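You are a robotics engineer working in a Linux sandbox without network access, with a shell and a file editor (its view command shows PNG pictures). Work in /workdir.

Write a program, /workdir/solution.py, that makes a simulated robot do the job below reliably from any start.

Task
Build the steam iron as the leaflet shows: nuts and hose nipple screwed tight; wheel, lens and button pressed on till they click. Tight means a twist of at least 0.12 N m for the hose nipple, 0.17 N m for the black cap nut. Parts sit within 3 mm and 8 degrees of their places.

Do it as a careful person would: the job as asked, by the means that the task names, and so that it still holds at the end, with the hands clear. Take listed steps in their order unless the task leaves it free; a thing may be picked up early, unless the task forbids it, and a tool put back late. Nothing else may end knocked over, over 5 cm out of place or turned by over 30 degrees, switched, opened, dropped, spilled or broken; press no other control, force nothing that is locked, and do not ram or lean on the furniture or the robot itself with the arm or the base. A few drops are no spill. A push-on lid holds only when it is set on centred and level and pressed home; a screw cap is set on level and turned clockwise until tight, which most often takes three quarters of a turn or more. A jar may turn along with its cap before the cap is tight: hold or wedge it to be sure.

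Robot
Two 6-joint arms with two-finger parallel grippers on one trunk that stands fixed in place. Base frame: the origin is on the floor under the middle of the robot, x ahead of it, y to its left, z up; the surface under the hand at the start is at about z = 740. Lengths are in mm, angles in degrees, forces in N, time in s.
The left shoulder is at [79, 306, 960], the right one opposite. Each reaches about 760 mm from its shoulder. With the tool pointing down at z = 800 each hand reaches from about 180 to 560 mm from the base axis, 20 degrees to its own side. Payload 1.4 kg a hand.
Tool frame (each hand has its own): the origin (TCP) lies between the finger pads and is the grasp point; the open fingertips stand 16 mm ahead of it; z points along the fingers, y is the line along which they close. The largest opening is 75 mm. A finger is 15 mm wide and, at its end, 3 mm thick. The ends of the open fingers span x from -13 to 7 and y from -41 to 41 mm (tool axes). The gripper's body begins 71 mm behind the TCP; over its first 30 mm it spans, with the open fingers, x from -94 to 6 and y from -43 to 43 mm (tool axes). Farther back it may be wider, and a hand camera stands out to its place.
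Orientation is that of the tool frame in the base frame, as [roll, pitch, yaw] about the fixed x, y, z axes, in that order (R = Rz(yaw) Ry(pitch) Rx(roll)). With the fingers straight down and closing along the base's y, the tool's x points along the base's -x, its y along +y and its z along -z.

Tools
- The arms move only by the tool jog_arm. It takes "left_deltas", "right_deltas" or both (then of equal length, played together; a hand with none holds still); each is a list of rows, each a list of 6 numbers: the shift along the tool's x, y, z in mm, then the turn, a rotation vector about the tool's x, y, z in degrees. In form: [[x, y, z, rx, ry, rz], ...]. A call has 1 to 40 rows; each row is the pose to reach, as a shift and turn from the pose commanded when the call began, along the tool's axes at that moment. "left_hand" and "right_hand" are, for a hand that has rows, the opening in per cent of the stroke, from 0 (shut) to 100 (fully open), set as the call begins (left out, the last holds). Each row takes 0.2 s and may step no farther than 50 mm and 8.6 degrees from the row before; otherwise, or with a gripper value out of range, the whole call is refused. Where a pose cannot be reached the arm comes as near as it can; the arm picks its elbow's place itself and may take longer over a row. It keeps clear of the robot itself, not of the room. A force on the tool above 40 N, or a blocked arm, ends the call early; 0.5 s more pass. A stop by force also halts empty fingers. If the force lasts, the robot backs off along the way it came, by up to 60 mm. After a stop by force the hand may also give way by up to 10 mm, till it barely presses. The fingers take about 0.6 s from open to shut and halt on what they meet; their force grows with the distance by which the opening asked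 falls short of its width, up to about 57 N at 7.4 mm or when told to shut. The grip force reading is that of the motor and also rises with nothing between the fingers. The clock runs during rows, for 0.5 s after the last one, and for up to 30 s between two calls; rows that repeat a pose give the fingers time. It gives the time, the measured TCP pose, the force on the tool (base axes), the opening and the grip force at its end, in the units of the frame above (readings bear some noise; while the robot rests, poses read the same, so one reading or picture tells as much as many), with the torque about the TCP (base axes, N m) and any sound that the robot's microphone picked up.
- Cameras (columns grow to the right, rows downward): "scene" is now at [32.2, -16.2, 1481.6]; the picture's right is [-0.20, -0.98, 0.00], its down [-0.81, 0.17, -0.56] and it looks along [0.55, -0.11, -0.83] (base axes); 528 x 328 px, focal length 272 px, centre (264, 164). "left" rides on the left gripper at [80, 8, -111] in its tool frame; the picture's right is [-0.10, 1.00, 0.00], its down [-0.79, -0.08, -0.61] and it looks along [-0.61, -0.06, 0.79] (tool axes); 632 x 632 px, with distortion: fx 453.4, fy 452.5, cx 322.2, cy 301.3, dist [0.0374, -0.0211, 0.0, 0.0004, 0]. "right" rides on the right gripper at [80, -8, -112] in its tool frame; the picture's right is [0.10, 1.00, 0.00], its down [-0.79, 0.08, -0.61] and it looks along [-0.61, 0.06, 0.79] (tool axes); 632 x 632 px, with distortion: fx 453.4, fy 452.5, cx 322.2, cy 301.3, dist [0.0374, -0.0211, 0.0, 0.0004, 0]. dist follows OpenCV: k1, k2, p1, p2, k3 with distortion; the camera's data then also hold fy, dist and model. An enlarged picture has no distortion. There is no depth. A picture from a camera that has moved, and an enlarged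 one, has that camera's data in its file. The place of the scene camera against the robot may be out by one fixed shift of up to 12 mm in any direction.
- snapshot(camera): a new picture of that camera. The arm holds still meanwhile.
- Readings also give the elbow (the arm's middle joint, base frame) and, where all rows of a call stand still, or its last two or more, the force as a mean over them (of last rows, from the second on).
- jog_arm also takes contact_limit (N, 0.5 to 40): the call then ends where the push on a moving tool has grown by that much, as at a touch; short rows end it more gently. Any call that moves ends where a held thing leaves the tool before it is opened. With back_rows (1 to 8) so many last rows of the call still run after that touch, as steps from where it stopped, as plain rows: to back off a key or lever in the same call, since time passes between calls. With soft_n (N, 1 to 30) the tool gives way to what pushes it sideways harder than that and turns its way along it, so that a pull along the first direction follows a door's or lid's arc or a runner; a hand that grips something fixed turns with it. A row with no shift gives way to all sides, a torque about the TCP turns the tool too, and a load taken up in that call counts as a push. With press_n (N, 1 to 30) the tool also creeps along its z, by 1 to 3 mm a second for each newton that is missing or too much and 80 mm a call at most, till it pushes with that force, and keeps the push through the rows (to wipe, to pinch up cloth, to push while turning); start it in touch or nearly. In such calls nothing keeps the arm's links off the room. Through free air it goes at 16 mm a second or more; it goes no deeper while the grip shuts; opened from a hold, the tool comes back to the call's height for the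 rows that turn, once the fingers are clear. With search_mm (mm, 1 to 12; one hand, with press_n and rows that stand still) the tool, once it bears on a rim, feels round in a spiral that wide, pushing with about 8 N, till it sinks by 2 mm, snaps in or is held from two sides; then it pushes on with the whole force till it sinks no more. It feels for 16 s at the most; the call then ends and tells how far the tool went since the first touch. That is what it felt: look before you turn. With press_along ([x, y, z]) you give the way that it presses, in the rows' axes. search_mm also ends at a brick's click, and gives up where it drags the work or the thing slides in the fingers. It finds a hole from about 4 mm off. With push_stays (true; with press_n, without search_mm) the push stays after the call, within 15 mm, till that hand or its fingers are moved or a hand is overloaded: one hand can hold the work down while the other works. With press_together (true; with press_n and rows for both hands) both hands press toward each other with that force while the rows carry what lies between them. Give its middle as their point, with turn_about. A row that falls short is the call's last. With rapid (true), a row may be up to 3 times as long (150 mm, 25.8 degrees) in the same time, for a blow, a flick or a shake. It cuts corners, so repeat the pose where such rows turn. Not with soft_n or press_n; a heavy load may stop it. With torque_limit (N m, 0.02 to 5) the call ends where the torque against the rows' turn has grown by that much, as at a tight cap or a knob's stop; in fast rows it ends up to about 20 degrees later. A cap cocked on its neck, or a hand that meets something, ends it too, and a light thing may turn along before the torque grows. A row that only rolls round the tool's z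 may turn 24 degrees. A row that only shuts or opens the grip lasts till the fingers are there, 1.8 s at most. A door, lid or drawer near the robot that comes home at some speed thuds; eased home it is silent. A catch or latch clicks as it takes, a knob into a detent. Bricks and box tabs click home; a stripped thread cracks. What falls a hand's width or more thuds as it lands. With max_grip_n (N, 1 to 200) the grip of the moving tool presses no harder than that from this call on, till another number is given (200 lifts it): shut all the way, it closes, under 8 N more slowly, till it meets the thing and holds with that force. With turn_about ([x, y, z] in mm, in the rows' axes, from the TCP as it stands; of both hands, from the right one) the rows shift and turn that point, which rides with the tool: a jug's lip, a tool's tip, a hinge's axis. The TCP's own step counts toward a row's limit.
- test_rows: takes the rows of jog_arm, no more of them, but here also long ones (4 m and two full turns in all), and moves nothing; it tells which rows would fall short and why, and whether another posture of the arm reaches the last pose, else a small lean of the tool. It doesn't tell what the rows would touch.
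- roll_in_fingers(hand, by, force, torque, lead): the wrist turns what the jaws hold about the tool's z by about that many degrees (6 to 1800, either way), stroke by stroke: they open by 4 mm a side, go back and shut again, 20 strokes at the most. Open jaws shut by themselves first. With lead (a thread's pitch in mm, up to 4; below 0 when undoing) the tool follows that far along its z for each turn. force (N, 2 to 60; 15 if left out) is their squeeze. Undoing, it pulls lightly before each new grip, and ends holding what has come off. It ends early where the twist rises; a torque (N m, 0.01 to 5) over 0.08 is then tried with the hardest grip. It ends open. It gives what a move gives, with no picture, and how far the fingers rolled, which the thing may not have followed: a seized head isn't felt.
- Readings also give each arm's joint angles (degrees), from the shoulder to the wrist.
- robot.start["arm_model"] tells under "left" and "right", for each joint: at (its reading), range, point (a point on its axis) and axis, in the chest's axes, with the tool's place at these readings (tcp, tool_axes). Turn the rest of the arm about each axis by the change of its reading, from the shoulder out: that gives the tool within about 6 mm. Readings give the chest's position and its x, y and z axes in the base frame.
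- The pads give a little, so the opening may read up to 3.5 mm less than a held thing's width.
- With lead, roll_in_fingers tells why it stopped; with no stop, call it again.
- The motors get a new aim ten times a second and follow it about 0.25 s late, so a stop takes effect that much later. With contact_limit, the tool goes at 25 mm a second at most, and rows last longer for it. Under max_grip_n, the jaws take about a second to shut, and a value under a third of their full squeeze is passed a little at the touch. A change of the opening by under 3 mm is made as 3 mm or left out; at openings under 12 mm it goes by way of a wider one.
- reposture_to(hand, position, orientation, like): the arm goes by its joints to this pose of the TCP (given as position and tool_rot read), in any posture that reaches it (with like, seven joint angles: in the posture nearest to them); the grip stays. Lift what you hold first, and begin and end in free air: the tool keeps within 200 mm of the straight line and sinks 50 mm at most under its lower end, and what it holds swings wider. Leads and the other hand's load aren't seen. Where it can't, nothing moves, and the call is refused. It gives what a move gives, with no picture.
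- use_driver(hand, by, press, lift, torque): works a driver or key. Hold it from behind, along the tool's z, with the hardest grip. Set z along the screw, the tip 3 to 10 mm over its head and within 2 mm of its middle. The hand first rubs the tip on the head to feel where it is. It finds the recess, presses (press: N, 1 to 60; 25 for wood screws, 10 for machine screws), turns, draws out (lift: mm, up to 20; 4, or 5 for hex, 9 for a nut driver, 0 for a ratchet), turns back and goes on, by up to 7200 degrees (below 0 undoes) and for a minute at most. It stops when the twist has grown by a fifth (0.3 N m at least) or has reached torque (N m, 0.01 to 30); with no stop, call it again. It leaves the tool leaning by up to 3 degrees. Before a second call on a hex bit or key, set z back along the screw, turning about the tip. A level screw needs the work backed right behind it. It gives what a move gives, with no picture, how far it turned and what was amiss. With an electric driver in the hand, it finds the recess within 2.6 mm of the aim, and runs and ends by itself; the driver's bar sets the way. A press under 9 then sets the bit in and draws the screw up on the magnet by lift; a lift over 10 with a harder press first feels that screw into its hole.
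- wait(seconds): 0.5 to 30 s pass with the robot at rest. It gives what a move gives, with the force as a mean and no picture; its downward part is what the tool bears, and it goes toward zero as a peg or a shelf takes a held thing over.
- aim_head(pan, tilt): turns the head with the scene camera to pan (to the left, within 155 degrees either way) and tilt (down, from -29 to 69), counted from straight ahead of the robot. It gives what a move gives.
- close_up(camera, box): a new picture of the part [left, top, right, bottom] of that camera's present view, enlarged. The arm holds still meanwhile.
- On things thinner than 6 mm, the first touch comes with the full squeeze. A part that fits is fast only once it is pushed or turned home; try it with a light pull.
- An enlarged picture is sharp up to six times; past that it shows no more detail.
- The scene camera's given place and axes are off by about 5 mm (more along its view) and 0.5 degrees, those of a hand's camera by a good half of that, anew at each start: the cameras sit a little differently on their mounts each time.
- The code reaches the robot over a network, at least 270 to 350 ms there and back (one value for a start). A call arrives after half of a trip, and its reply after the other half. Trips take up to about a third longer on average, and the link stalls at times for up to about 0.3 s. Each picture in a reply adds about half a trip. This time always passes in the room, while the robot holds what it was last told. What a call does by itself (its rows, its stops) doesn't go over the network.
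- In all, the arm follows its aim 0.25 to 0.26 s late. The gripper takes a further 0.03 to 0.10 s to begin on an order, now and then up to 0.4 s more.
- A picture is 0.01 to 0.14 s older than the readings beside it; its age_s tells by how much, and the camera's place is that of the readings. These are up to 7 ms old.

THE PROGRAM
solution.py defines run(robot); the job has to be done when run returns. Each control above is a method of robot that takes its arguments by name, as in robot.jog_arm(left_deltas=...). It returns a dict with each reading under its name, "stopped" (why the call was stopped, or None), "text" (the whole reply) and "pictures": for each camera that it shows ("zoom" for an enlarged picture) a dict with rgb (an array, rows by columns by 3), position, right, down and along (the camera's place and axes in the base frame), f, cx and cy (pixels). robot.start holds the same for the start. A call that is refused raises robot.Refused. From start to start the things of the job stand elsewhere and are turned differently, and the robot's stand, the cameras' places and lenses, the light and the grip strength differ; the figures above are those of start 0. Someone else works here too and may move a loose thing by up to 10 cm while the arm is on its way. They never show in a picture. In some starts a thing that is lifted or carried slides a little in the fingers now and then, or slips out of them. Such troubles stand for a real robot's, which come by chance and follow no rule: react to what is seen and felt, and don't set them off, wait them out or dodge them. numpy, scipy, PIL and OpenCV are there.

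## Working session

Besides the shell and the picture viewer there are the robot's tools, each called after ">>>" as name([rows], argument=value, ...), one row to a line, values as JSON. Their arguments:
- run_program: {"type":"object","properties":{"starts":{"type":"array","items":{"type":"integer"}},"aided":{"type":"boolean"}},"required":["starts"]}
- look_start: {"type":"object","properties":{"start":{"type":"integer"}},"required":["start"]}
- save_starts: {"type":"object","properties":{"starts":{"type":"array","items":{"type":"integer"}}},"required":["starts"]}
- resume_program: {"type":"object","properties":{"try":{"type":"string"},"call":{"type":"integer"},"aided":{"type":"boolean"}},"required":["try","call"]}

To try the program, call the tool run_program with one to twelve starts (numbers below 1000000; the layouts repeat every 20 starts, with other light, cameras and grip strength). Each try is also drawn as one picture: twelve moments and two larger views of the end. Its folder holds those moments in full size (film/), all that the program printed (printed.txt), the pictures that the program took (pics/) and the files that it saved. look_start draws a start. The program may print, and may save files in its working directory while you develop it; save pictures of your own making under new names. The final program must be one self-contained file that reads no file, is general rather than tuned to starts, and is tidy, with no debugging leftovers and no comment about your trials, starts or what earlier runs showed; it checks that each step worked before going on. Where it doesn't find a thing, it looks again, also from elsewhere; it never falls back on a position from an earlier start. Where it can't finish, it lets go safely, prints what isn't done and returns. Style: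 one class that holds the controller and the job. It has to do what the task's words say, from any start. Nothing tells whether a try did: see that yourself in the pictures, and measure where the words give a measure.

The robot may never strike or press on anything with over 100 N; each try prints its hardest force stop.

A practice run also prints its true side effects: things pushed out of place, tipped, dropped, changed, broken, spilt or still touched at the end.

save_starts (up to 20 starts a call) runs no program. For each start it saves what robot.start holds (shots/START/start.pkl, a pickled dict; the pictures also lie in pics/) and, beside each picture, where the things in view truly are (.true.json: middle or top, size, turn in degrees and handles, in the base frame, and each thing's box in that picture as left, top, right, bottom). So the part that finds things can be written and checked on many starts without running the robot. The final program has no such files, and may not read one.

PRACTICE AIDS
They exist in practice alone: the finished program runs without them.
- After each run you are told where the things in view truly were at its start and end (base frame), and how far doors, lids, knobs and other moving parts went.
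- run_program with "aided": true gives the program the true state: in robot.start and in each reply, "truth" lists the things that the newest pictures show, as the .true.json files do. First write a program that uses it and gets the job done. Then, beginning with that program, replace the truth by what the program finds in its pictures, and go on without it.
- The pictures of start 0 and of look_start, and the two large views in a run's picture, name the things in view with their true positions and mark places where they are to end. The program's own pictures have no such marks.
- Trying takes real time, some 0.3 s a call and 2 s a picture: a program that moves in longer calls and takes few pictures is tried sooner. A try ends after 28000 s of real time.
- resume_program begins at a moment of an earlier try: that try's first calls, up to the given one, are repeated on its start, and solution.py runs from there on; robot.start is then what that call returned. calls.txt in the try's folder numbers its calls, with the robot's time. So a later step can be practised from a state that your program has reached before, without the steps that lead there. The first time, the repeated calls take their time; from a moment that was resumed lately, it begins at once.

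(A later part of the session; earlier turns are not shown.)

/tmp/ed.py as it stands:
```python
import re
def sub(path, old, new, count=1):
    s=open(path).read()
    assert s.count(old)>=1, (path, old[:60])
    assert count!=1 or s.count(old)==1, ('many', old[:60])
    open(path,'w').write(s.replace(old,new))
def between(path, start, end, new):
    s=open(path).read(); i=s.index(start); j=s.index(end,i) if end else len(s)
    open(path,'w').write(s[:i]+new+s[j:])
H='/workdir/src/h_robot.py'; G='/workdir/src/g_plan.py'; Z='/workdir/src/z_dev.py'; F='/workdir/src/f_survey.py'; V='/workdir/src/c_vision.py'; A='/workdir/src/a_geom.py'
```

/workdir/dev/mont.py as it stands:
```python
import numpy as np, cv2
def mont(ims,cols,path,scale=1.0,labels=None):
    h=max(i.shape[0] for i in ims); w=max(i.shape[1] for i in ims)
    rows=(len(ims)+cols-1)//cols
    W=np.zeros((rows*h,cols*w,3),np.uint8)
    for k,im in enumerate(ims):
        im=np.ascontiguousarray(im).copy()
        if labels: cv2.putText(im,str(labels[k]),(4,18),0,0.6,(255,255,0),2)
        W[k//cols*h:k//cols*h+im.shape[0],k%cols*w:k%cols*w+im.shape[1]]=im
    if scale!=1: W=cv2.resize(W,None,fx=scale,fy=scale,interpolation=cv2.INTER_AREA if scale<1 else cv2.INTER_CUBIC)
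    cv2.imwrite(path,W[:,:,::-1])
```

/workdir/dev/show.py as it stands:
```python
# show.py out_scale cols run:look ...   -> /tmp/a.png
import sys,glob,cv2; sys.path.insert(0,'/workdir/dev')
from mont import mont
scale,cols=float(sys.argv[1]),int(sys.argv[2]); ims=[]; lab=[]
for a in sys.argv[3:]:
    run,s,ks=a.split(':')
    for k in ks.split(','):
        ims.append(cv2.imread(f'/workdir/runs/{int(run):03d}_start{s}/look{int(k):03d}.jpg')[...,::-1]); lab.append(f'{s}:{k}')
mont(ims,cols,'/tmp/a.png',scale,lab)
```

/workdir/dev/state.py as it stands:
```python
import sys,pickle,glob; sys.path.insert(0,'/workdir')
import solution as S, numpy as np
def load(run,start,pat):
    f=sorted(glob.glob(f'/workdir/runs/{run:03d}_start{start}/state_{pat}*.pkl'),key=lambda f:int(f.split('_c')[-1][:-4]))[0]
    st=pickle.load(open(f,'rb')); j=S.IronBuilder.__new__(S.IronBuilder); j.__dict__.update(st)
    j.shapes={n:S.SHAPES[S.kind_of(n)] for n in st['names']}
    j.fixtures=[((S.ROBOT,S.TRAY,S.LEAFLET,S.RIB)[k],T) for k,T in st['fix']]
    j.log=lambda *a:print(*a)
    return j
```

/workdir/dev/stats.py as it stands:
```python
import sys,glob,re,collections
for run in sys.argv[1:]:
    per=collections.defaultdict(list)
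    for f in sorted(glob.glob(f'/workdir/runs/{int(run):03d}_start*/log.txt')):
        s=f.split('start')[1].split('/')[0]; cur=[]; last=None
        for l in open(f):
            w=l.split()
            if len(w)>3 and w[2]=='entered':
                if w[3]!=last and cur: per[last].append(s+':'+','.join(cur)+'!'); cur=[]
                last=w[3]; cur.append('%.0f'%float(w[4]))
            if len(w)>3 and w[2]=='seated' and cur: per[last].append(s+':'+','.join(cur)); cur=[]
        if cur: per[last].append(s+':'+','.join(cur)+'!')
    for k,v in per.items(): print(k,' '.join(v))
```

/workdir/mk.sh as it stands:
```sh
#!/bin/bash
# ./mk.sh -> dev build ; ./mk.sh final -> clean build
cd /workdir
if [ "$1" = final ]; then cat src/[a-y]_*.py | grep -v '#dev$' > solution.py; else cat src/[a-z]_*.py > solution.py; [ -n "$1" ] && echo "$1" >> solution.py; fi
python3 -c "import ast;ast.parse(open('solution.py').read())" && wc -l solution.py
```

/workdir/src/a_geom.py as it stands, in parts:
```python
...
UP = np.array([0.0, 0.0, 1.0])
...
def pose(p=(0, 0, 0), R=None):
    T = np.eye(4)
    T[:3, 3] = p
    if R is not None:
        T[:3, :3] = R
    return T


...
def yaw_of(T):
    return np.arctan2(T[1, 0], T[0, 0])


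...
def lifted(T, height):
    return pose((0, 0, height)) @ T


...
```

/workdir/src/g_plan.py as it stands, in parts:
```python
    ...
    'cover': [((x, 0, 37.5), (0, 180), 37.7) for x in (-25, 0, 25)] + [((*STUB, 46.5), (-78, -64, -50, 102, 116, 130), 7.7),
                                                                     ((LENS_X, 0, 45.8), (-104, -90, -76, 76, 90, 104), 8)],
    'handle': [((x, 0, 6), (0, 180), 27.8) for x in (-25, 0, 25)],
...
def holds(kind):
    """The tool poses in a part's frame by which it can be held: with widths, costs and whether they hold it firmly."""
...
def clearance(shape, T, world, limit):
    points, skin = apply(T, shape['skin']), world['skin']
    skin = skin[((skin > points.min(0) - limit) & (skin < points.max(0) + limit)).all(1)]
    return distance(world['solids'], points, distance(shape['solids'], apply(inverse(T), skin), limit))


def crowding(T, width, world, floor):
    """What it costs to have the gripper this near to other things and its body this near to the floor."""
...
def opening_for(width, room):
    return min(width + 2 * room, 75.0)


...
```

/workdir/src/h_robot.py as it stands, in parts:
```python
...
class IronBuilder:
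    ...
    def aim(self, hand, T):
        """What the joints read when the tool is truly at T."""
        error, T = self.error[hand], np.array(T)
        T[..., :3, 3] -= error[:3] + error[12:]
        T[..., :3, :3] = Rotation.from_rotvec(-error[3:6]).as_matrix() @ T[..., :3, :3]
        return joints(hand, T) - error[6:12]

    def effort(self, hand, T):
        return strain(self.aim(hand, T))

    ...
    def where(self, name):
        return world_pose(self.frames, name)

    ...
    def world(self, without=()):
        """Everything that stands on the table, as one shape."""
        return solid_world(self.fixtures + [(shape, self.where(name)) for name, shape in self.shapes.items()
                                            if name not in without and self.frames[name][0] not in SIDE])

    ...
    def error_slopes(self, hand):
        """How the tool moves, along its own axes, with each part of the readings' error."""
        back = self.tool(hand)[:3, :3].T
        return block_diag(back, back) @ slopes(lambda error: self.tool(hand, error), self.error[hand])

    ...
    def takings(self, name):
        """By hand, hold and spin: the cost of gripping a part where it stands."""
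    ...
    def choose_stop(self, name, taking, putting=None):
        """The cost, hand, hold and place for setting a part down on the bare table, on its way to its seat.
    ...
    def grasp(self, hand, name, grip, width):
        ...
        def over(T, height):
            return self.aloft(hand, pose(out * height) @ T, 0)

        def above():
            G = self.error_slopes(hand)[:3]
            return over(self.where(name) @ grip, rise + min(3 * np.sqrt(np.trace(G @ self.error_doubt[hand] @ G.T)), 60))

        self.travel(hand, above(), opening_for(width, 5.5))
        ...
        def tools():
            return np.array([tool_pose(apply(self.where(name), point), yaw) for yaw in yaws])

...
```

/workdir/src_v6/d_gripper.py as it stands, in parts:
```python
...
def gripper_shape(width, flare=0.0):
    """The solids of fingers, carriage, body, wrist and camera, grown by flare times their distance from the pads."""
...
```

```bash
cd /workdir && cat > /tmp/t3.py <<'P'
import sys; sys.path.insert(0,'/workdir/dev')
from state import *
np.set_printoptions(precision=1,suppress=True,linewidth=200)
j=load(21,106,'06_c587'); name='cover 6'
print(j.where(name)[:3,3],np.degrees(S.yaw_of(j.where(name))))
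grips,widths,costs,_=S.holds('cover'); tools=j.where(name)@grips; world=j.world()
for k in range(108,162):
    e=j.effort('right',tools[k]); e2=j.effort('right',S.lifted(tools[k],12))
    if tools[k][0,2]>0.2: print(k,tools[k][:3,2],np.degrees(j.aim('right',tools[k])),'%.1f %.1f'%(e,e2),S.crowding(tools[k],S.opening_for(widths[k],5.5),world,740),S.clearance(S.gripper_shape(19),tools[k],world,6), costs[k])
P
python3 /tmp/t3.py
```

```text
[ 653.5 -442.   744. ] -93.7499580659737
114 [ 0.2 -0.1 -1. ] [  -4.5   82.3   14.    74.3    3.5 -167. ] inf inf inf 0.5000000000001137 11.32556274719601
115 [ 0.2 -0.  -1. ] [ -6.5  82.3  14.   74.   -0.1 177.4] inf inf inf 0.5000000000001137 8.422500000000003
116 [ 0.2  0.  -1. ] [ -8.5  82.3  14.   74.7  -3.6 161.7] inf inf inf 0.5000000000001137 11.325562747196013
123 [ 0.2 -0.1 -1. ] [-6.1 81.5 14.  75.   3.2 11.4] inf inf inf 0.5000000000001137 11.32556274719601
124 [ 0.2 -0.  -1. ] [-6.  81.5 14.  74.8  0.  -2.2] inf inf inf 0.5 8.422500000000001
125 [ 0.2  0.  -1. ] [ -6.   81.5  14.   75.4  -3.  -15.8] inf inf inf 0.42027272351583633 11.325562747196015
126 [ 0.4 -0.1 -0.9] [  -3.8   64.1   55.4   40.4    6.  -167.2] inf inf inf 0.5000000000001137 12.34306274719601
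127 [ 0.4 -0.  -0.9] [ -6.7  63.2  57.2  39.   -0.8 177.3] inf inf inf 0.5000000000001137 9.440000000000001
128 [ 0.4  0.1 -0.9] [ -9.6  65.5  52.5  42.7  -7.5 161.8] inf inf inf 0.5 12.343062747196013
135 [ 0.4 -0.1 -0.9] [-5.5 81.4 14.  64.3  5.3 11.3] inf inf inf 0.5 12.34306274719601
136 [ 0.4 -0.  -0.9] [-6.2 81.4 14.  63.9 -0.6 -2.2] inf inf inf 0.5 9.440000000000001
137 [ 0.4  0.1 -0.9] [ -6.9  81.4  14.   65.   -6.5 -15.7] inf inf inf 0.5000000000001137 12.343062747196015
141 [ 0.5 -0.2 -0.8] [-4.8 82.4 14.  52.5  7.6 10.7] inf inf inf 0.5000000000001137 13.96556274719601
142 [ 0.6 -0.  -0.8] [-6.4 82.4 14.  52.  -1.3 -2.1] inf inf inf 0.5 11.0625
143 [ 0.6  0.1 -0.8] [ -7.9  82.3  14.   53.5 -10.1 -15.1] inf inf inf 0.4480855109237609 13.965562747196014
147 [ 0.7 -0.2 -0.7] [-4.3 63.7 55.9 20.4  9.4  9.8] 0.0 0.0 inf 0.5000000000001137 15.74306274719601
148 [ 0.7 -0.  -0.7] [-6.6 63.  57.3 19.  -1.9 -2. ] 0.0 0.0 inf 0.5000000000001137 12.840000000000002
149 [ 0.7  0.1 -0.7] [ -8.8  64.8  53.4  22.9 -13.  -13.9] 0.0 0.0 inf 0.5000000000001137 15.743062747196015
153 [ 0.7 -0.2 -0.6] [-3.9 59.6 68.   6.5 10.6  9.1] 0.0 0.0 inf 0.5000000000001137 17.15306274719601
154 [ 0.8 -0.1 -0.6] [-6.7 59.  69.3  5.2 -2.2 -1.8] 0.0 0.0 inf 0.5 14.25
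155 [ 0.8  0.1 -0.6] [ -9.4  60.5  65.8   9.  -14.9 -12.9] 0.0 0.0 inf 0.5 17.153062747196014
159 [ 0.8 -0.2 -0.6] [-3.6 57.6 75.7 -4.3 11.5  8.3] 0.0 0.0 inf 0.44808551092364723 18.46556274719601
160 [ 0.8 -0.1 -0.6] [-6.8 57.  76.9 -5.6 -2.5 -1.6] 0.0 0.0 inf 0.5 15.5625
161 [ 0.8  0.1 -0.6] [ -9.9  58.4  73.6  -1.8 -16.4 -11.8] 0.0 0.0 inf 0.5 18.465562747196014
```

```bash
cd /workdir && sed -i 's/((LENS_X, 0, 45.8), (-104/((LENS_X, 0, 46.3), (-104/' src/g_plan.py && ./mk.sh && cat > /tmp/t3.py <<'P'
import sys; sys.path.insert(0,'/workdir/dev')
from state import *
np.set_printoptions(precision=1,suppress=True,linewidth=200)
for c in ('574','587','597','617','635'):
    j=load(21,106,'06_c'+c); name='cover 6'
    tk=j.takings(name); t={h:c.min(1) for h,c in tk.items()}
    w=j.choose_stop(name,t)
    print(j.where(name)[:3,3],np.degrees(S.yaw_of(j.where(name))),{int(k):round(float(t['right'][k]),1) for k in np.flatnonzero(np.isfinite(t['right']))},w[:3],w[3][:2,3] if len(w)>1 else '', np.degrees(S.yaw_of(w[3])) if len(w)>1 else '')
P
python3 /tmp/t3.py
```

```text
2537 solution.py
[ 653.5 -442.1  744. ] -93.75775604049022 {147: 17.8, 148: 15.1, 149: 17.8, 153: 19.2, 154: 16.3, 155: 19.2, 159: 24.7, 160: 21.6, 161: 20.5} (np.float64(21.69751041144012), 'right', np.int64(148)) [570. -30.] -19.999999999999993
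[ 653.5 -442.   744. ] -93.7499580659737 {147: 17.8, 148: 15.1, 149: 17.8, 153: 19.2, 154: 16.3, 155: 19.2, 159: 24.7, 160: 21.6, 161: 20.5} (np.float64(21.69733393371123), 'right', np.int64(148)) [570. -30.] -19.999999999999993
[ 653.5 -442.   744. ] -93.75211732417385 {147: 17.8, 148: 15.1, 149: 17.8, 153: 19.2, 154: 16.3, 155: 19.2, 159: 24.7, 160: 21.6, 161: 20.5} (np.float64(21.69730768615213), 'right', np.int64(148)) [570. -30.] -19.999999999999993
[ 653.5 -442.1  744. ] -93.74448489012525 {99: 16.1, 105: 21.8, 106: 16.1, 141: 16.0, 142: 13.1, 143: 16.2, 147: 17.8, 148: 15.1, 149: 17.8, 153: 19.2, 154: 16.3, 155: 19.2, 159: 24.7, 160: 21.6, 161: 20.5} (np.float64(15.666663481688277), 'right', np.int64(142)) [ 540. -150.] -80.00000000000003
[ 653.5 -442.1  744. ] -93.73835609342412 {99: 16.1, 105: 21.9, 106: 16.1, 141: 16.0, 142: 13.1, 143: 16.2, 147: 17.8, 148: 15.1, 149: 17.8, 153: 19.2, 154: 16.3, 155: 19.2, 159: 24.7, 160: 21.6, 161: 20.5} (np.float64(15.663618154003984), 'right', np.int64(142)) [ 540. -150.] -80.00000000000003
```

```bash
cd /workdir && ./mk.sh "
_clutches, _holds = clutches, holds
def clutches(kind):
    g, w, c = _clutches(kind)
    keep = (w == 14) if kind == 'plate' else (np.array([apply(T, PAD)[2] for T in g]) > 18.9)
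    return g[keep], w[keep], c[keep]
def pinch_test(self):
    self.prepare(); self.survey()
    if int(self.edge[0, 3]) > 300:
        name = 'cover 6'
        taking = self.takings(name)
        costs = {hand: np.where(np.arange(162) >= 108, taking[hand].min(1), np.inf) for hand in SIDE}
        way = self.choose_stop(name, costs, {hand: np.where(np.arange(162) < 54, 0, np.inf) for hand in SIDE})
        self.log('peg', *way[:3], way[-1][:2, 3])
        self.take(way[1], name, way[2], 0)
        self.stop_over(way[1], name, way[3])
        self.truth_of(name)
    else:
        for name in ('plate 1', 'handle 12', 'element 0'):
            try:
                self.set_upright(name)
                self.log('RECOVERED', self.part_for(KINDS.index(kind_of(name))))
            except RuntimeError as e:
                self.log('SETBACK', e); self.free_hands()
    for hand in SIDE: self.park(hand)
Dev.drop_test = pinch_test
DROPS = (1,)
"
```

```text
2565 solution.py
```

>>> run_program(starts=[106,6,101], aided=true)

```text
start 106: the program ran to its end; ended at 59 s after 29 calls; force stops 0; side effects: none; picture: runs/022_start106/film.png
truly, at the start (base frame, mm): soleplate middle [588.0, -114.0, 811.0], turned -139.0 degrees; heating element middle [662.0, 270.0, 755.0], turned -84.0 degrees; pressure plate middle [570.0, 271.0, 748.0], turned -84.0 degrees; thermostat middle [791.0, 192.0, 763.0], turned -16.0 degrees; steel cover middle [674.0, -435.0, 771.0], turned -94.0 degrees; cork handle middle [566.0, -403.0, 758.0], turned -94.0 degrees; white spacer middle [497.0, 311.0, 752.0], turned -84.0 degrees; handle post middle [490.0, -342.0, 766.0], turned -94.0 degrees; washer middle [469.0, -466.0, 753.0], turned -94.0 degrees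; white spacer middle [442.0, 306.0, 752.0], turned -84.0 degrees; handle post middle [486.0, -402.0, 766.0], turned -94.0 degrees; washer middle [466.0, -518.0, 753.0], turned -94.0 degrees; black cap nut middle [447.0, 231.0, 753.0], turned 96.0 degrees; black cap nut middle [455.0, 156.0, 753.0], turned 96.0 degrees; thermostat wheel middle [525.0, 143.0, 751.0], turned 96.0 degrees; yellow lamp lens middle [508.0, 207.0, 750.0], turned 96.0 degrees
truly, at the end (base frame, mm): soleplate middle [588.0, -114.0, 811.0], turned -139.0 degrees; heating element middle [662.0, 270.0, 755.0], turned -84.0 degrees; pressure plate middle [570.0, 271.0, 748.0], turned -84.0 degrees; thermostat middle [791.0, 192.0, 763.0], turned -16.0 degrees; steel cover middle [496.0, -619.0, 767.0], turned -179.0 degrees; cork handle middle [566.0, -403.0, 758.0], turned -94.0 degrees; white spacer middle [497.0, 311.0, 752.0], turned -84.0 degrees; handle post middle [490.0, -342.0, 766.0], turned -94.0 degrees; washer middle [469.0, -466.0, 753.0], turned -94.0 degrees; white spacer middle [442.0, 306.0, 752.0], turned -84.0 degrees; handle post middle [486.0, -402.0, 766.0], turned -94.0 degrees; washer middle [466.0, -518.0, 753.0], turned -94.0 degrees; black cap nut middle [447.0, 231.0, 753.0], turned 96.0 degrees; black cap nut middle [455.0, 156.0, 753.0], turned 96.0 degrees; thermostat wheel middle [525.0, 143.0, 751.0], turned 96.0 degrees; yellow lamp lens middle [508.0, 207.0, 750.0], turned 96.0 degrees

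start 6: the program ran to its end; ended at 30 s after 15 calls; force stops 0; side effects: none; picture: runs/022_start6/film.png
truly, at the start (base frame, mm): soleplate middle [588.0, -114.0, 811.0], turned -139.0 degrees; heating element middle [662.0, 270.0, 755.0], turned -84.0 degrees; pressure plate middle [570.0, 271.0, 748.0], turned -84.0 degrees; thermostat middle [791.0, 192.0, 763.0], turned -16.0 degrees; steel cover middle [674.0, -435.0, 771.0], turned -94.0 degrees; cork handle middle [566.0, -403.0, 758.0], turned -94.0 degrees; white spacer middle [497.0, 311.0, 752.0], turned -84.0 degrees; handle post middle [490.0, -342.0, 766.0], turned -94.0 degrees; washer middle [469.0, -466.0, 753.0], turned -94.0 degrees; white spacer middle [442.0, 306.0, 752.0], turned -84.0 degrees; handle post middle [486.0, -402.0, 766.0], turned -94.0 degrees; washer middle [466.0, -518.0, 753.0], turned -94.0 degrees; black cap nut middle [447.0, 231.0, 753.0], turned 96.0 degrees; black cap nut middle [455.0, 156.0, 753.0], turned 96.0 degrees; thermostat wheel middle [525.0, 143.0, 751.0], turned 96.0 degrees; hose nipple middle [553.0, -523.0, 758.0], turned 86.0 degrees
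truly, at the end (base frame, mm): soleplate middle [588.0, -114.0, 811.0], turned -139.0 degrees; heating element middle [662.0, 270.0, 755.0], turned -84.0 degrees; pressure plate middle [570.0, 271.0, 748.0], turned -84.0 degrees; thermostat middle [791.0, 192.0, 763.0], turned -16.0 degrees; steel cover middle [674.0, -435.0, 771.0], turned -94.0 degrees; cork handle middle [566.0, -403.0, 758.0], turned -94.0 degrees; white spacer middle [497.0, 311.0, 752.0], turned -84.0 degrees; handle post middle [490.0, -342.0, 766.0], turned -94.0 degrees; white spacer middle [442.0, 306.0, 752.0], turned -84.0 degrees; handle post middle [486.0, -402.0, 766.0], turned -94.0 degrees; black cap nut middle [447.0, 231.0, 753.0], turned 96.0 degrees; black cap nut middle [455.0, 156.0, 753.0], turned 96.0 degrees; thermostat wheel middle [525.0, 143.0, 751.0], turned 96.0 degrees; hose nipple middle [553.0, -523.0, 758.0], turned 86.0 degrees; iron cover tray middle [589.0, -434.0, 748.0], turned -94.0 degrees; iron leaflet middle [876.0, -99.0, 873.0], turned -91.0 degrees
FAILED at step 0 RuntimeError('the cover is not seen where it was')

start 101: the program ran to its end; ended at 201 s after 80 calls; force stops 0; side effects: none; picture: runs/022_start101/film.png
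truly, at the start (base frame, mm): soleplate middle [348.0, -3.0, 811.0], turned -11.0 degrees; heating element middle [459.0, 340.0, 755.0], turned -82.0 degrees; pressure plate middle [367.0, 338.0, 748.0], turned -82.0 degrees; thermal fuse middle [394.0, 224.0, 754.0], turned -82.0 degrees; steel cover middle [446.0, -254.0, 771.0], turned -84.0 degrees; cork handle middle [334.0, -241.0, 758.0], turned -84.0 degrees; handle post middle [248.0, -194.0, 766.0], turned -84.0 degrees; washer middle [249.0, -320.0, 753.0], turned -84.0 degrees; handle post middle [255.0, -254.0, 766.0], turned -84.0 degrees; washer middle [255.0, -372.0, 753.0], turned -84.0 degrees; black cap nut middle [245.0, 294.0, 753.0], turned 98.0 degrees; black cap nut middle [255.0, 220.0, 753.0], turned 98.0 degrees; thermostat wheel middle [326.0, 209.0, 751.0], turned 98.0 degrees; yellow lamp lens middle [307.0, 272.0, 750.0], turned 98.0 degrees; hose nipple middle [342.0, -362.0, 758.0], turned 96.0 degrees; red steam button middle [300.0, 327.0, 750.0], turned 98.0 degrees
truly, at the end (base frame, mm): soleplate middle [348.0, -3.0, 811.0], turned -11.0 degrees; heating element middle [425.0, 338.0, 755.0], turned -120.0 degrees; pressure plate middle [398.0, 514.0, 744.0], turned 20.0 degrees; thermostat middle [501.0, 235.0, 767.0], turned -69.0 degrees; thermal fuse middle [394.0, 224.0, 754.0], turned -82.0 degrees; steel cover middle [446.0, -254.0, 771.0], turned -84.0 degrees; cork handle middle [424.0, -446.0, 754.0], turned 19.0 degrees; white spacer middle [293.0, 376.0, 752.0], turned -82.0 degrees; handle post middle [248.0, -194.0, 766.0], turned -84.0 degrees; white spacer middle [239.0, 369.0, 752.0], turned -82.0 degrees; handle post middle [255.0, -254.0, 766.0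], turned -84.0 degrees; black cap nut middle [246.0, 294.0, 753.0], turned 98.0 degrees; black cap nut middle [255.0, 220.0, 753.0], turned 98.0 degrees; thermostat wheel middle [326.0, 209.0, 751.0], turned 98.0 degrees; yellow lamp lens middle [307.0, 272.0, 750.0], turned 98.0 degrees; hose nipple middle [342.0, -362.0, 758.0], turned 96.0 degrees
```

```bash
cd /workdir && grep -v "survey" runs/022_start6/log.txt | cut -c1-250 | head -20; grep -v "survey" runs/022_start106/log.txt | cut -c1-220 | sed -n 5,40p;  grep -v "survey\|drive" runs/022_start101/log.txt | cut -c1-200; python3 dev/show.py 0.7 2 22:6:1,2,3,4
```

```text
   3.9 c1    drive left 14 left deg [0.16, -0.18, -0.28, 0.26, 0.31, 0.18] mm [ 0.4 -0.4  2.2] F [-0.4, -6.1, -1.4] w 74.90 q [76, 16, 94, 70, 0, 0]
   7.8 c2    drive right 14 left deg [0.24, 0.21, -0.49, -0.02, 0.19, 0.22] mm [ 2.  -2.2  0.7] F [-0.6, 7.4, -2.1] w 74.90 q [-77, 15, 94, 71, 0, 0]
   9.3 c10 peg 17.65 right 148 [510.  30.]
  27.1 c11    drive right 26 left deg [0.0, 0.55, 0.21, -0.52, 0.63, 0.77] mm [-0.25 -3.44 -5.7 ] F [0.5, -0.6, 4.0] w 19.20 q [-6, 55, 53, 27, -2, -3]
  27.1 c12   look 1 0.3s [0.39] right hand moved [-42.41 -38.9   37.11  -2.7   -6.86  -1.85] cove0:0.39/104
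  27.1 c12   look 2 0.3s [0.21] right hand moved [-30.11 -37.02  33.19  -1.22  -6.8   -2.51] cove0:0.21/152
  27.1 c15   look 3 0.7s [0.26] right hand moved [ 5.85 21.    6.32  4.79 -1.33 -2.25] cove0:0.26/113 cove1:0.25/181 cove2:0.68/293 hand2:0.83/129 nipp2:0.59/68
  27.1 c15   look 4 0.6s [0.29] right hand moved [ 13.3  -29.51  -7.66   1.35  -3.35  -1.82] cove0:0.29/167 cove1:0.12/216 cove2:0.76/245 hand2:0.83/129 nipp2:0.56/66
  27.1 c15 Traceback (most recent call last):
  File "solution.py", line 2534, in run
    job.drop_test() if DROPS else job.build()
    ~~~~~~~~~~~~~^^
  File "solution.py", line 2552, in pinch_test
    self.take(way[1], name, way[2], 0)
    ~~~~~~~~~^^^^^^^^^^^^^^^^^^^^^^^^^
  File "solution.py", line 1828, in take
    self.grasp(hand, name, grips[hold], widths[hold])
    ~~~~~~~~~~^^^^^^^^^^^^^^^^^^^^^^^^^^^^^^^^^^^^^^^
  File "solution.py", line 1846, in grasp
    self.find(hand, [name], self.where(name)[:3, 3] if kind == 'washer' else None)
  26.7 c14   look 1 0.3s [0.82] right hand moved [-23.06   2.32  10.5   -0.18  -3.8   -0.09] cove0:0.82/191
  29.9 c15    drive right 7 left deg [-0.22, 0.4, -0.07, 0.3, -0.32, -0.3] mm [-1.75 -3.22 -4.11] F [-14.0, 0.9, 0.7] w 19.40 q [-7, 56, 66, 11, -1, -1]
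  29.9 c16   look 2 0.2s [0.78] right hand moved [ 1.57  0.09 -1.33 -0.2   0.63  0.01] cove0:0.78/440
  32.4 c17    drive right 4 left deg [0.05, 0.19, -0.41, 0.24, -0.18, -0.04] mm [0.98 2.56 0.38] F [0.9, 0.2, 3.9] w 19.40 q [-7, 57, 69, 7, -2, -2]
  34.2 c18    drive right 4 left deg [0.05, 0.14, -0.38, 0.15, 0.33, -0.04] mm [ 1.01 -0.33  0.9 ] F [-2.0, 0.6, 3.4] w 19.40 q [-7, 59, 70, 5, -3, -2]
  43.2 c20    drive right 33 left deg [0.02, 0.59, -1.23, -0.22, 0.1, 0.17] mm [ 4.48 -0.22  1.76] F [-5.5, 2.7, -1.3] w 6.80 q [-23, 71, 33, 54, 45, 56]
  43.2 c21   look 3 0.2s [0.81] right hand moved [0. 0. 0. 0. 0. 0.] cove0:0.81/395
  43.2 c21      load moved [ 1.22  0.65 -2.51 -0.47 -1.33  0.38]
  45.5 c22    drive right 3 left deg [-0.06, -0.16, 0.32, -1.09, -0.32, -0.35] mm [3.28 0.32 0.81] F [-5.4, 2.0, -3.9] w 6.80 q [-24, 71, 33, 52, 44, 55]
  48.1 c23    drive right 8 left deg [-0.17, 1.65, -1.77, 0.39, 0.23, 0.03] mm [-1.09 -3.74 -6.75] F [-12.2, 4.5, -0.3] w 6.80 q [-23, 76, 31, 53, 45, 56]
  49.3 c24    drive right 1 left deg [0.0, 0.96, -1.99, 0.73, 0.0, -0.15] mm [ 1.14 -1.88  0.27] F [-1.4, 1.6, -0.1] w 6.80 q [-23, 75, 33, 52, 45, 57]
  52.3 c26    drive right 4 left deg [0.07, -1.02, 1.15, -0.55, 0.03, 0.09] mm [ 0.37 -0.11  4.03] F [1.7, -0.7, -3.5] w 19.00 q [-23, 73, 31, 56, 45, 57]
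  52.3 c27   look 4 0.3s [0.78] right hand moved [ 2.96 -2.14 -3.56  0.94  0.44  0.99] cove0:0.78/496
  52.3 c27    truly [([496.0, -619.0, 767.0], 0, -179.0, [740.0, 795.0])]
  54.3 c28    drive left 1 left deg [-0.2, -0.34, 0.85, -0.07, 0.11, 0.02] mm [-0.7 -3.2 -1.8] F [0.6, 7.6, 1.2] w 74.90 q [77, 16, 93, 71, 0, 0]
  59.2 c29    drive right 19 left deg [0.0, 0.54, -0.67, 0.13, 0.0, -0.18] mm [ 1.44 -2.67 -0.3 ] F [3.5, -7.2, 1.1] w 19.00 q [-72, 17, 92, 74, 1, 6]
  10.4 c12 upright plate 1 154 6.74 left 0.00 0.00 [390. 510. 740.]
  31.4 c14   look 1 1.3s [0.83] left hand moved [-8.46 -7.88  2.67  1.51 -2.77  1.48] plat0:0.83/297 elem0:0.78/296 ther0:0.66/103 whee0:0.34/42 nut 0:0.77/62 nut 0:0.76/77 spac0:0.77/44 spac0:0.77/54
  35.6 c16   look 2 0.6s [0.81] left hand moved [ 0.1   0.95 -0.57 -0.02  0.49  0.18] plat0:0.81/286 elem0:0.79/227 ther0:0.76/35 nut 0:0.75/48 nut 0:0.74/89 spac0:0.78/66 spac0:0.52/27 butt0:0.78/68
  55.4 c24   look 3 0.1s [0.84] left hand moved [ 2.77 -0.96 -3.27 -0.22 -0.37  0.18] plat0:0.84/304 elem0:0.85/101
  55.4 c24      load moved [-0.95  0.35 -1.09 -0.31  0.08 -0.21]
  69.4 c32 examine plate 1 ['0.86:0F', '0.83:0', '0.83:0', '0.83:0', '0.83:0', '0.83:0', '0.83:0', '0.82:0', '0.82:0'] [[  0.    -0.     1.  ]
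 [391.78 505.79 739.69]]
  69.4 c32    truly [([398.0, 514.0, 744.0], 0, 20.0, [740.0, 748.0])]
  69.4 c35   look 4 0.5s [0.85] left hand moved [ 2.37 -1.56 -1.44 -0.71  0.82 -0.16] plat0:0.84/236 elem0:0.78/48 spac0:0.74/25 plat1:0.85/353 elem1:0.82/47 plat2:0.75/199 elem2:0.79/86 spac2:0.80/25
  69.4 c35 RECOVERED plate 1
  69.4 c35 upright handle 12 153 5.22 right 6.00 0.00 [ 428.5 -446.9  740. ]
  93.8 c38   look 5 0.7s [0.88] right hand moved [-3.8  -1.42  2.1   0.25 -1.31 -1.23] cove0:0.79/447 hand0:0.88/121 post0:0.83/67 nipp0:0.71/81 wash0:0.79/38 wash0:0.84/45
  97.7 c40   look 6 0.4s [0.87] right hand moved [-0.41 -0.29 -0.52  0.06 -0.08  0.05] cove0:0.77/268 hand0:0.87/170 post0:0.84/91 nipp0:0.67/91 wash0:0.77/20 wash0:0.75/51
 113.6 c46   look 7 0.2s [0.82] right hand moved [ 0.64  0.77 -2.84  0.84 -0.26  0.09] cove0:0.78/252 hand0:0.82/183
 113.6 c46      load moved [ 1.91  1.79 -3.42  1.99 -1.47 -0.77]
 130.5 c55 examine handle 12 ['0.75:0F', '0.74:1', '0.74:5', '0.74:7', '0.73:10', '0.73:9', '0.72:10', '0.71:16', '0.71:16'] [[   0.      0.      1.  ]
 [ 423.53 -435.62  739.94]]
 130.5 c55    truly [([424.0, -446.0, 754.0], 0, 19.0, [740.0, 768.0])]
 130.5 c58   look 8 0.6s [0.79] right hand moved [-1.3   1.34  0.03 -0.01 -0.06  0.05] cove0:0.86/49 hand0:0.73/184 nipp0:0.70/83 cove1:0.83/72 hand1:0.79/273 nipp1:0.74/111 cove2:0.76/245 hand2:0.74/
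 130.5 c58 RECOVERED handle 12
 130.5 c58 upright element 0 120 7.24 left 0.00 0.00 [420.91 331.57 744.1 ]
 155.8 c61   look 9 0.2s [0.81] left hand moved [ 0.1   1.8   2.42  0.64 -0.28  0.07] elem0:0.81/374 ther0:0.72/118
 169.8 c67   look 10 0.4s [0.81] left hand moved [ 0.14  0.72 -1.02 -0.03 -0.27  0.01] sole0:0.79/62 elem0:0.81/362 ther0:0.78/18 whee0:0.75/170 lens0:0.82/49 fuse0:0.76/74
 169.8 c67      load moved [-1.29  0.91  1.55  0.98  0.82  0.41]
 184.8 c75 examine element 0 ['0.84:0F', '0.81:0', '0.80:0', '0.80:0', '0.80:0', '0.80:0', '0.80:0', '0.80:0', '0.80:0'] [[  0.     0.     1.  ]
 [419.45 336.91 744.06]]
 184.8 c75    truly [([425.0, 338.0, 755.0], 0, -120.0, [742.0, 767.0])]
 184.8 c78   look 11 0.8s [0.82] left hand moved [-0.42  3.1   1.25 -0.21  0.17  0.01] plat0:0.79/48 elem0:0.79/301 ther0:0.66/109 spac0:0.71/38 lens0:0.74/15 butt0:0.76/52 plat1:0.80/49 elem1:0.82/44
 184.8 c78 RECOVERED element 0
```

View /tmp/a.png

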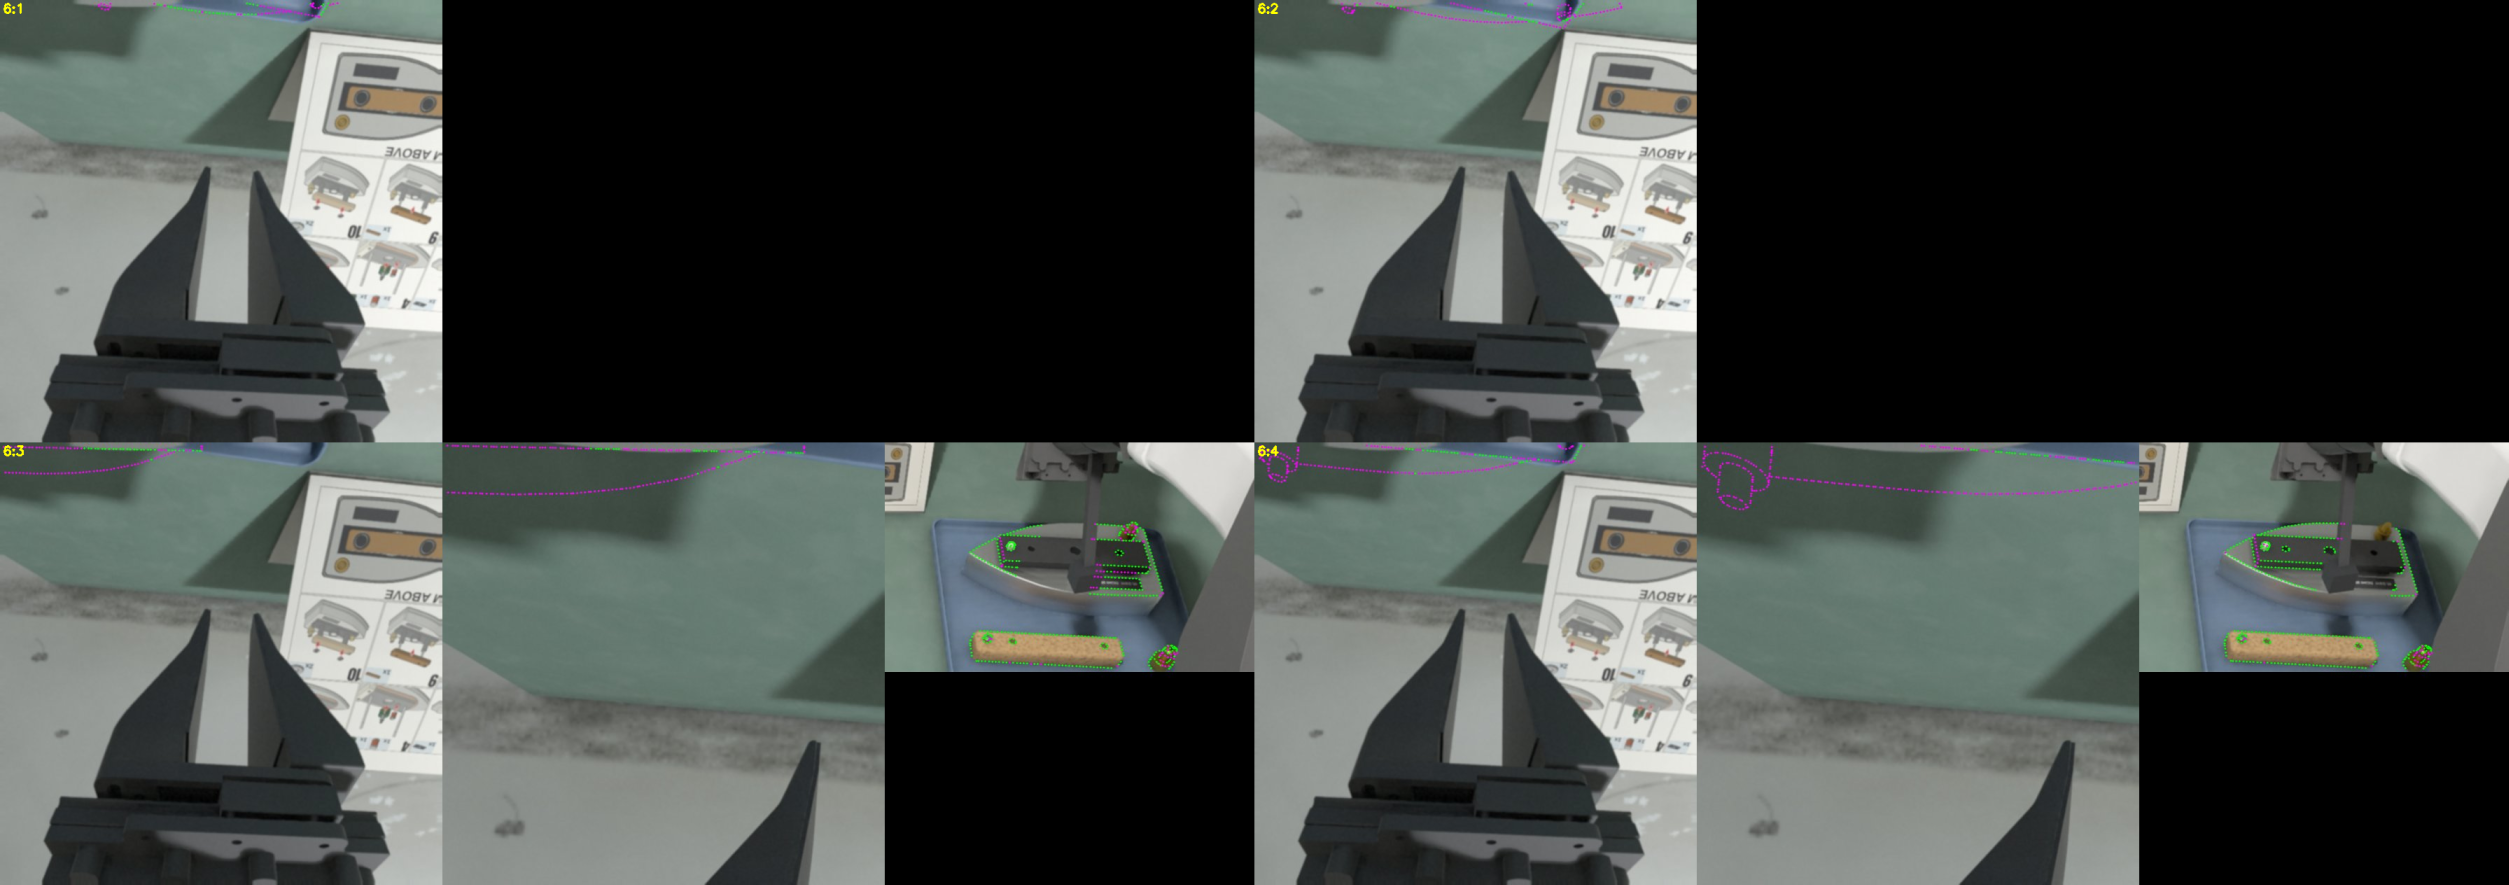

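```bash
cd /workdir && cat > /tmp/e3.py <<'P'
import sys; sys.path.insert(0,'/tmp')
from ed import *
sub(H,'''            G = self.error_slopes(hand)[:3]
            return over(self.where(name) @ grip, rise + min(3 * np.sqrt(np.trace(G @ self.error_doubt[hand] @ G.T)), 60))
''','''            G, T = self.error_slopes(hand)[:3], self.where(name) @ grip
            margin = min(3 * np.sqrt(np.trace(G @ self.error_doubt[hand] @ G.T)), 60)
            back = over(T @ pose(-margin * UP), rise)
            return back if clearance(gripper_shape(round(width) + 11), back, self.world(), 12) >= 12 else over(T, rise + margin)
''')
P
python3 /tmp/e3.py; ./mk.sh; grep "SETBACK" runs/021_start1{01,02,04,09,10,12,14}/log.txt | cut -c1-200; python3 dev/stats.py 21 2>&1 | tail -40; cat dev/m.sh
```

```text
2539 solution.py
runs/021_start101/log.txt: 125.8 c55 SETBACK 0 the seat of the element cannot be reached with this hold
runs/021_start101/log.txt:1325.8 c687 SETBACK 15 the nut is not seen where it was
runs/021_start109/log.txt: 108.8 c47 SETBACK 0 the seat of the element cannot be reached with this hold
runs/021_start109/log.txt:1643.2 c809 SETBACK 16 the nut is not seen where it was
runs/021_start112/log.txt:  68.7 c34 SETBACK 0 the soleplate was missed
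runs/021_start112/log.txt: 197.9 c91 SETBACK 0 the element is not seen where it was
runs/021_start112/log.txt: 666.8 c342 SETBACK 6 the soleplate or the cover is not seen where it was
runs/021_start112/log.txt: 848.6 c441 SETBACK 8 the lens is not seen where it was
runs/021_start114/log.txt: 130.4 c57 SETBACK 0 the seat of the element cannot be reached with this hold
runs/021_start114/log.txt: 496.1 c263 SETBACK 5 the spacer is not seen where it was
element 101:7 102:7 104:7 106:6 109:9 110:6 112:7 114:6 115:6
plate 101:11 102:13 104:13 106:14 109:11 110:12 112:15 114:11 115:11
fuse 101:-3,-3,1,6 102:3 104:3 106:0,1,0,3 109:4 110:2,6 112:2,6 114:-3,3 115:4
thermostat 101:6 102:7 104:7 106:7 109:7 110:7 112:7 114:6 115:7
spacer 101:12 101:11 102:13 102:11 104:12 104:12 106:2,-0,-0,-0,-1,13 106:12 109:12 109:6 110:14 110:14 112:6 112:12 114:13 114:10 115:13 115:11
cover 101:12 102:8 104:10 106:9 109:9 110:12 112:13 114:13
wheel 101:-0,5 102:3 104:4 106:-2,-2,-1,-0,-5,3,-6,-5,-6,-0,-4,3 109:4 110:4 112:-1,4 114:-2,3
lens 101:5 102:6 104:5 106:5 109:5 110:5 112:5 114:4
nipple 101:4 102:5 104:5 106:5 109:5 110:6 112:4 114:4
post 101:11 101:12 102:16 102:11 104:8 104:10 106:11 106:11 109:14 109:12 110:8 110:11 112:11 112:12 114:12 114:11
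handle 101:10 102:7 104:8 106:13 109:9 110:11 112:11 114:9
washer 101:7 101:11 102:8 102:7 104:10 104:8 106:12 106:12 109:10 109:10 110:1,1,10 110:9 112:12 112:11 114:12 114:10
nut 101:6 101:6 102:7 102:6 104:7 104:6 106:6 106:7 109:7 109:6 110:8 110:6 112:6 112:5 114:6 114:6
button 101:5 102:5 104:5 106:5 109:5 110:5 112:5 114:4
#!/bin/bash
timeout 550 python3 /workdir/dev/mock.py "$@" 2>&1 | awk '/^==/{printf "\n%s ",$0;next} /way/{printf "%s:%s ",$2,$4;next} /witness|near/{next} {sub(/^ +/,""); printf "[%s] ",$0}' | cut -c1-2500; echo
```

```bash
cd /workdir; ls; wc -l src/*.py solution.py; cat mk.sh; cat dev/m.sh; ls runs | tail -20
```

```text
dev
mk.sh
pics
res.sh
runs
shots
solution.py
src
src_v1
src_v2
src_v3
src_v4
src_v5
src_v6
start0
   166 src/a_geom.py
    92 src/b_shapes.py
   260 src/c_vision.py
    33 src/d_gripper.py
    68 src/e_parts.py
   199 src/f_survey.py
   171 src/g_plan.py
   127 src/g_rescue.py
  1230 src/h_robot.py
   193 src/z_dev.py
  2539 solution.py
  5078 total
#!/bin/bash
# ./mk.sh -> dev build ; ./mk.sh final -> clean build
cd /workdir
if [ "$1" = final ]; then cat src/[a-y]_*.py | grep -v '#dev$' > solution.py; else cat src/[a-z]_*.py > solution.py; [ -n "$1" ] && echo "$1" >> solution.py; fi
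python3 -c "import ast;ast.parse(open('solution.py').read())" && wc -l solution.py
#!/bin/bash
timeout 550 python3 /workdir/dev/mock.py "$@" 2>&1 | awk '/^==/{printf "\n%s ",$0;next} /way/{printf "%s:%s ",$2,$4;next} /witness|near/{next} {sub(/^ +/,""); printf "[%s] ",$0}' | cut -c1-2500; echo
019_start8
020_start11
020_start17
020_start3
020_start8
021_start100
021_start101
021_start102
021_start104
021_start106
021_start109
021_start110
021_start112
021_start114
021_start115
021_start116
021_start118
022_start101
022_start106
022_start6
```

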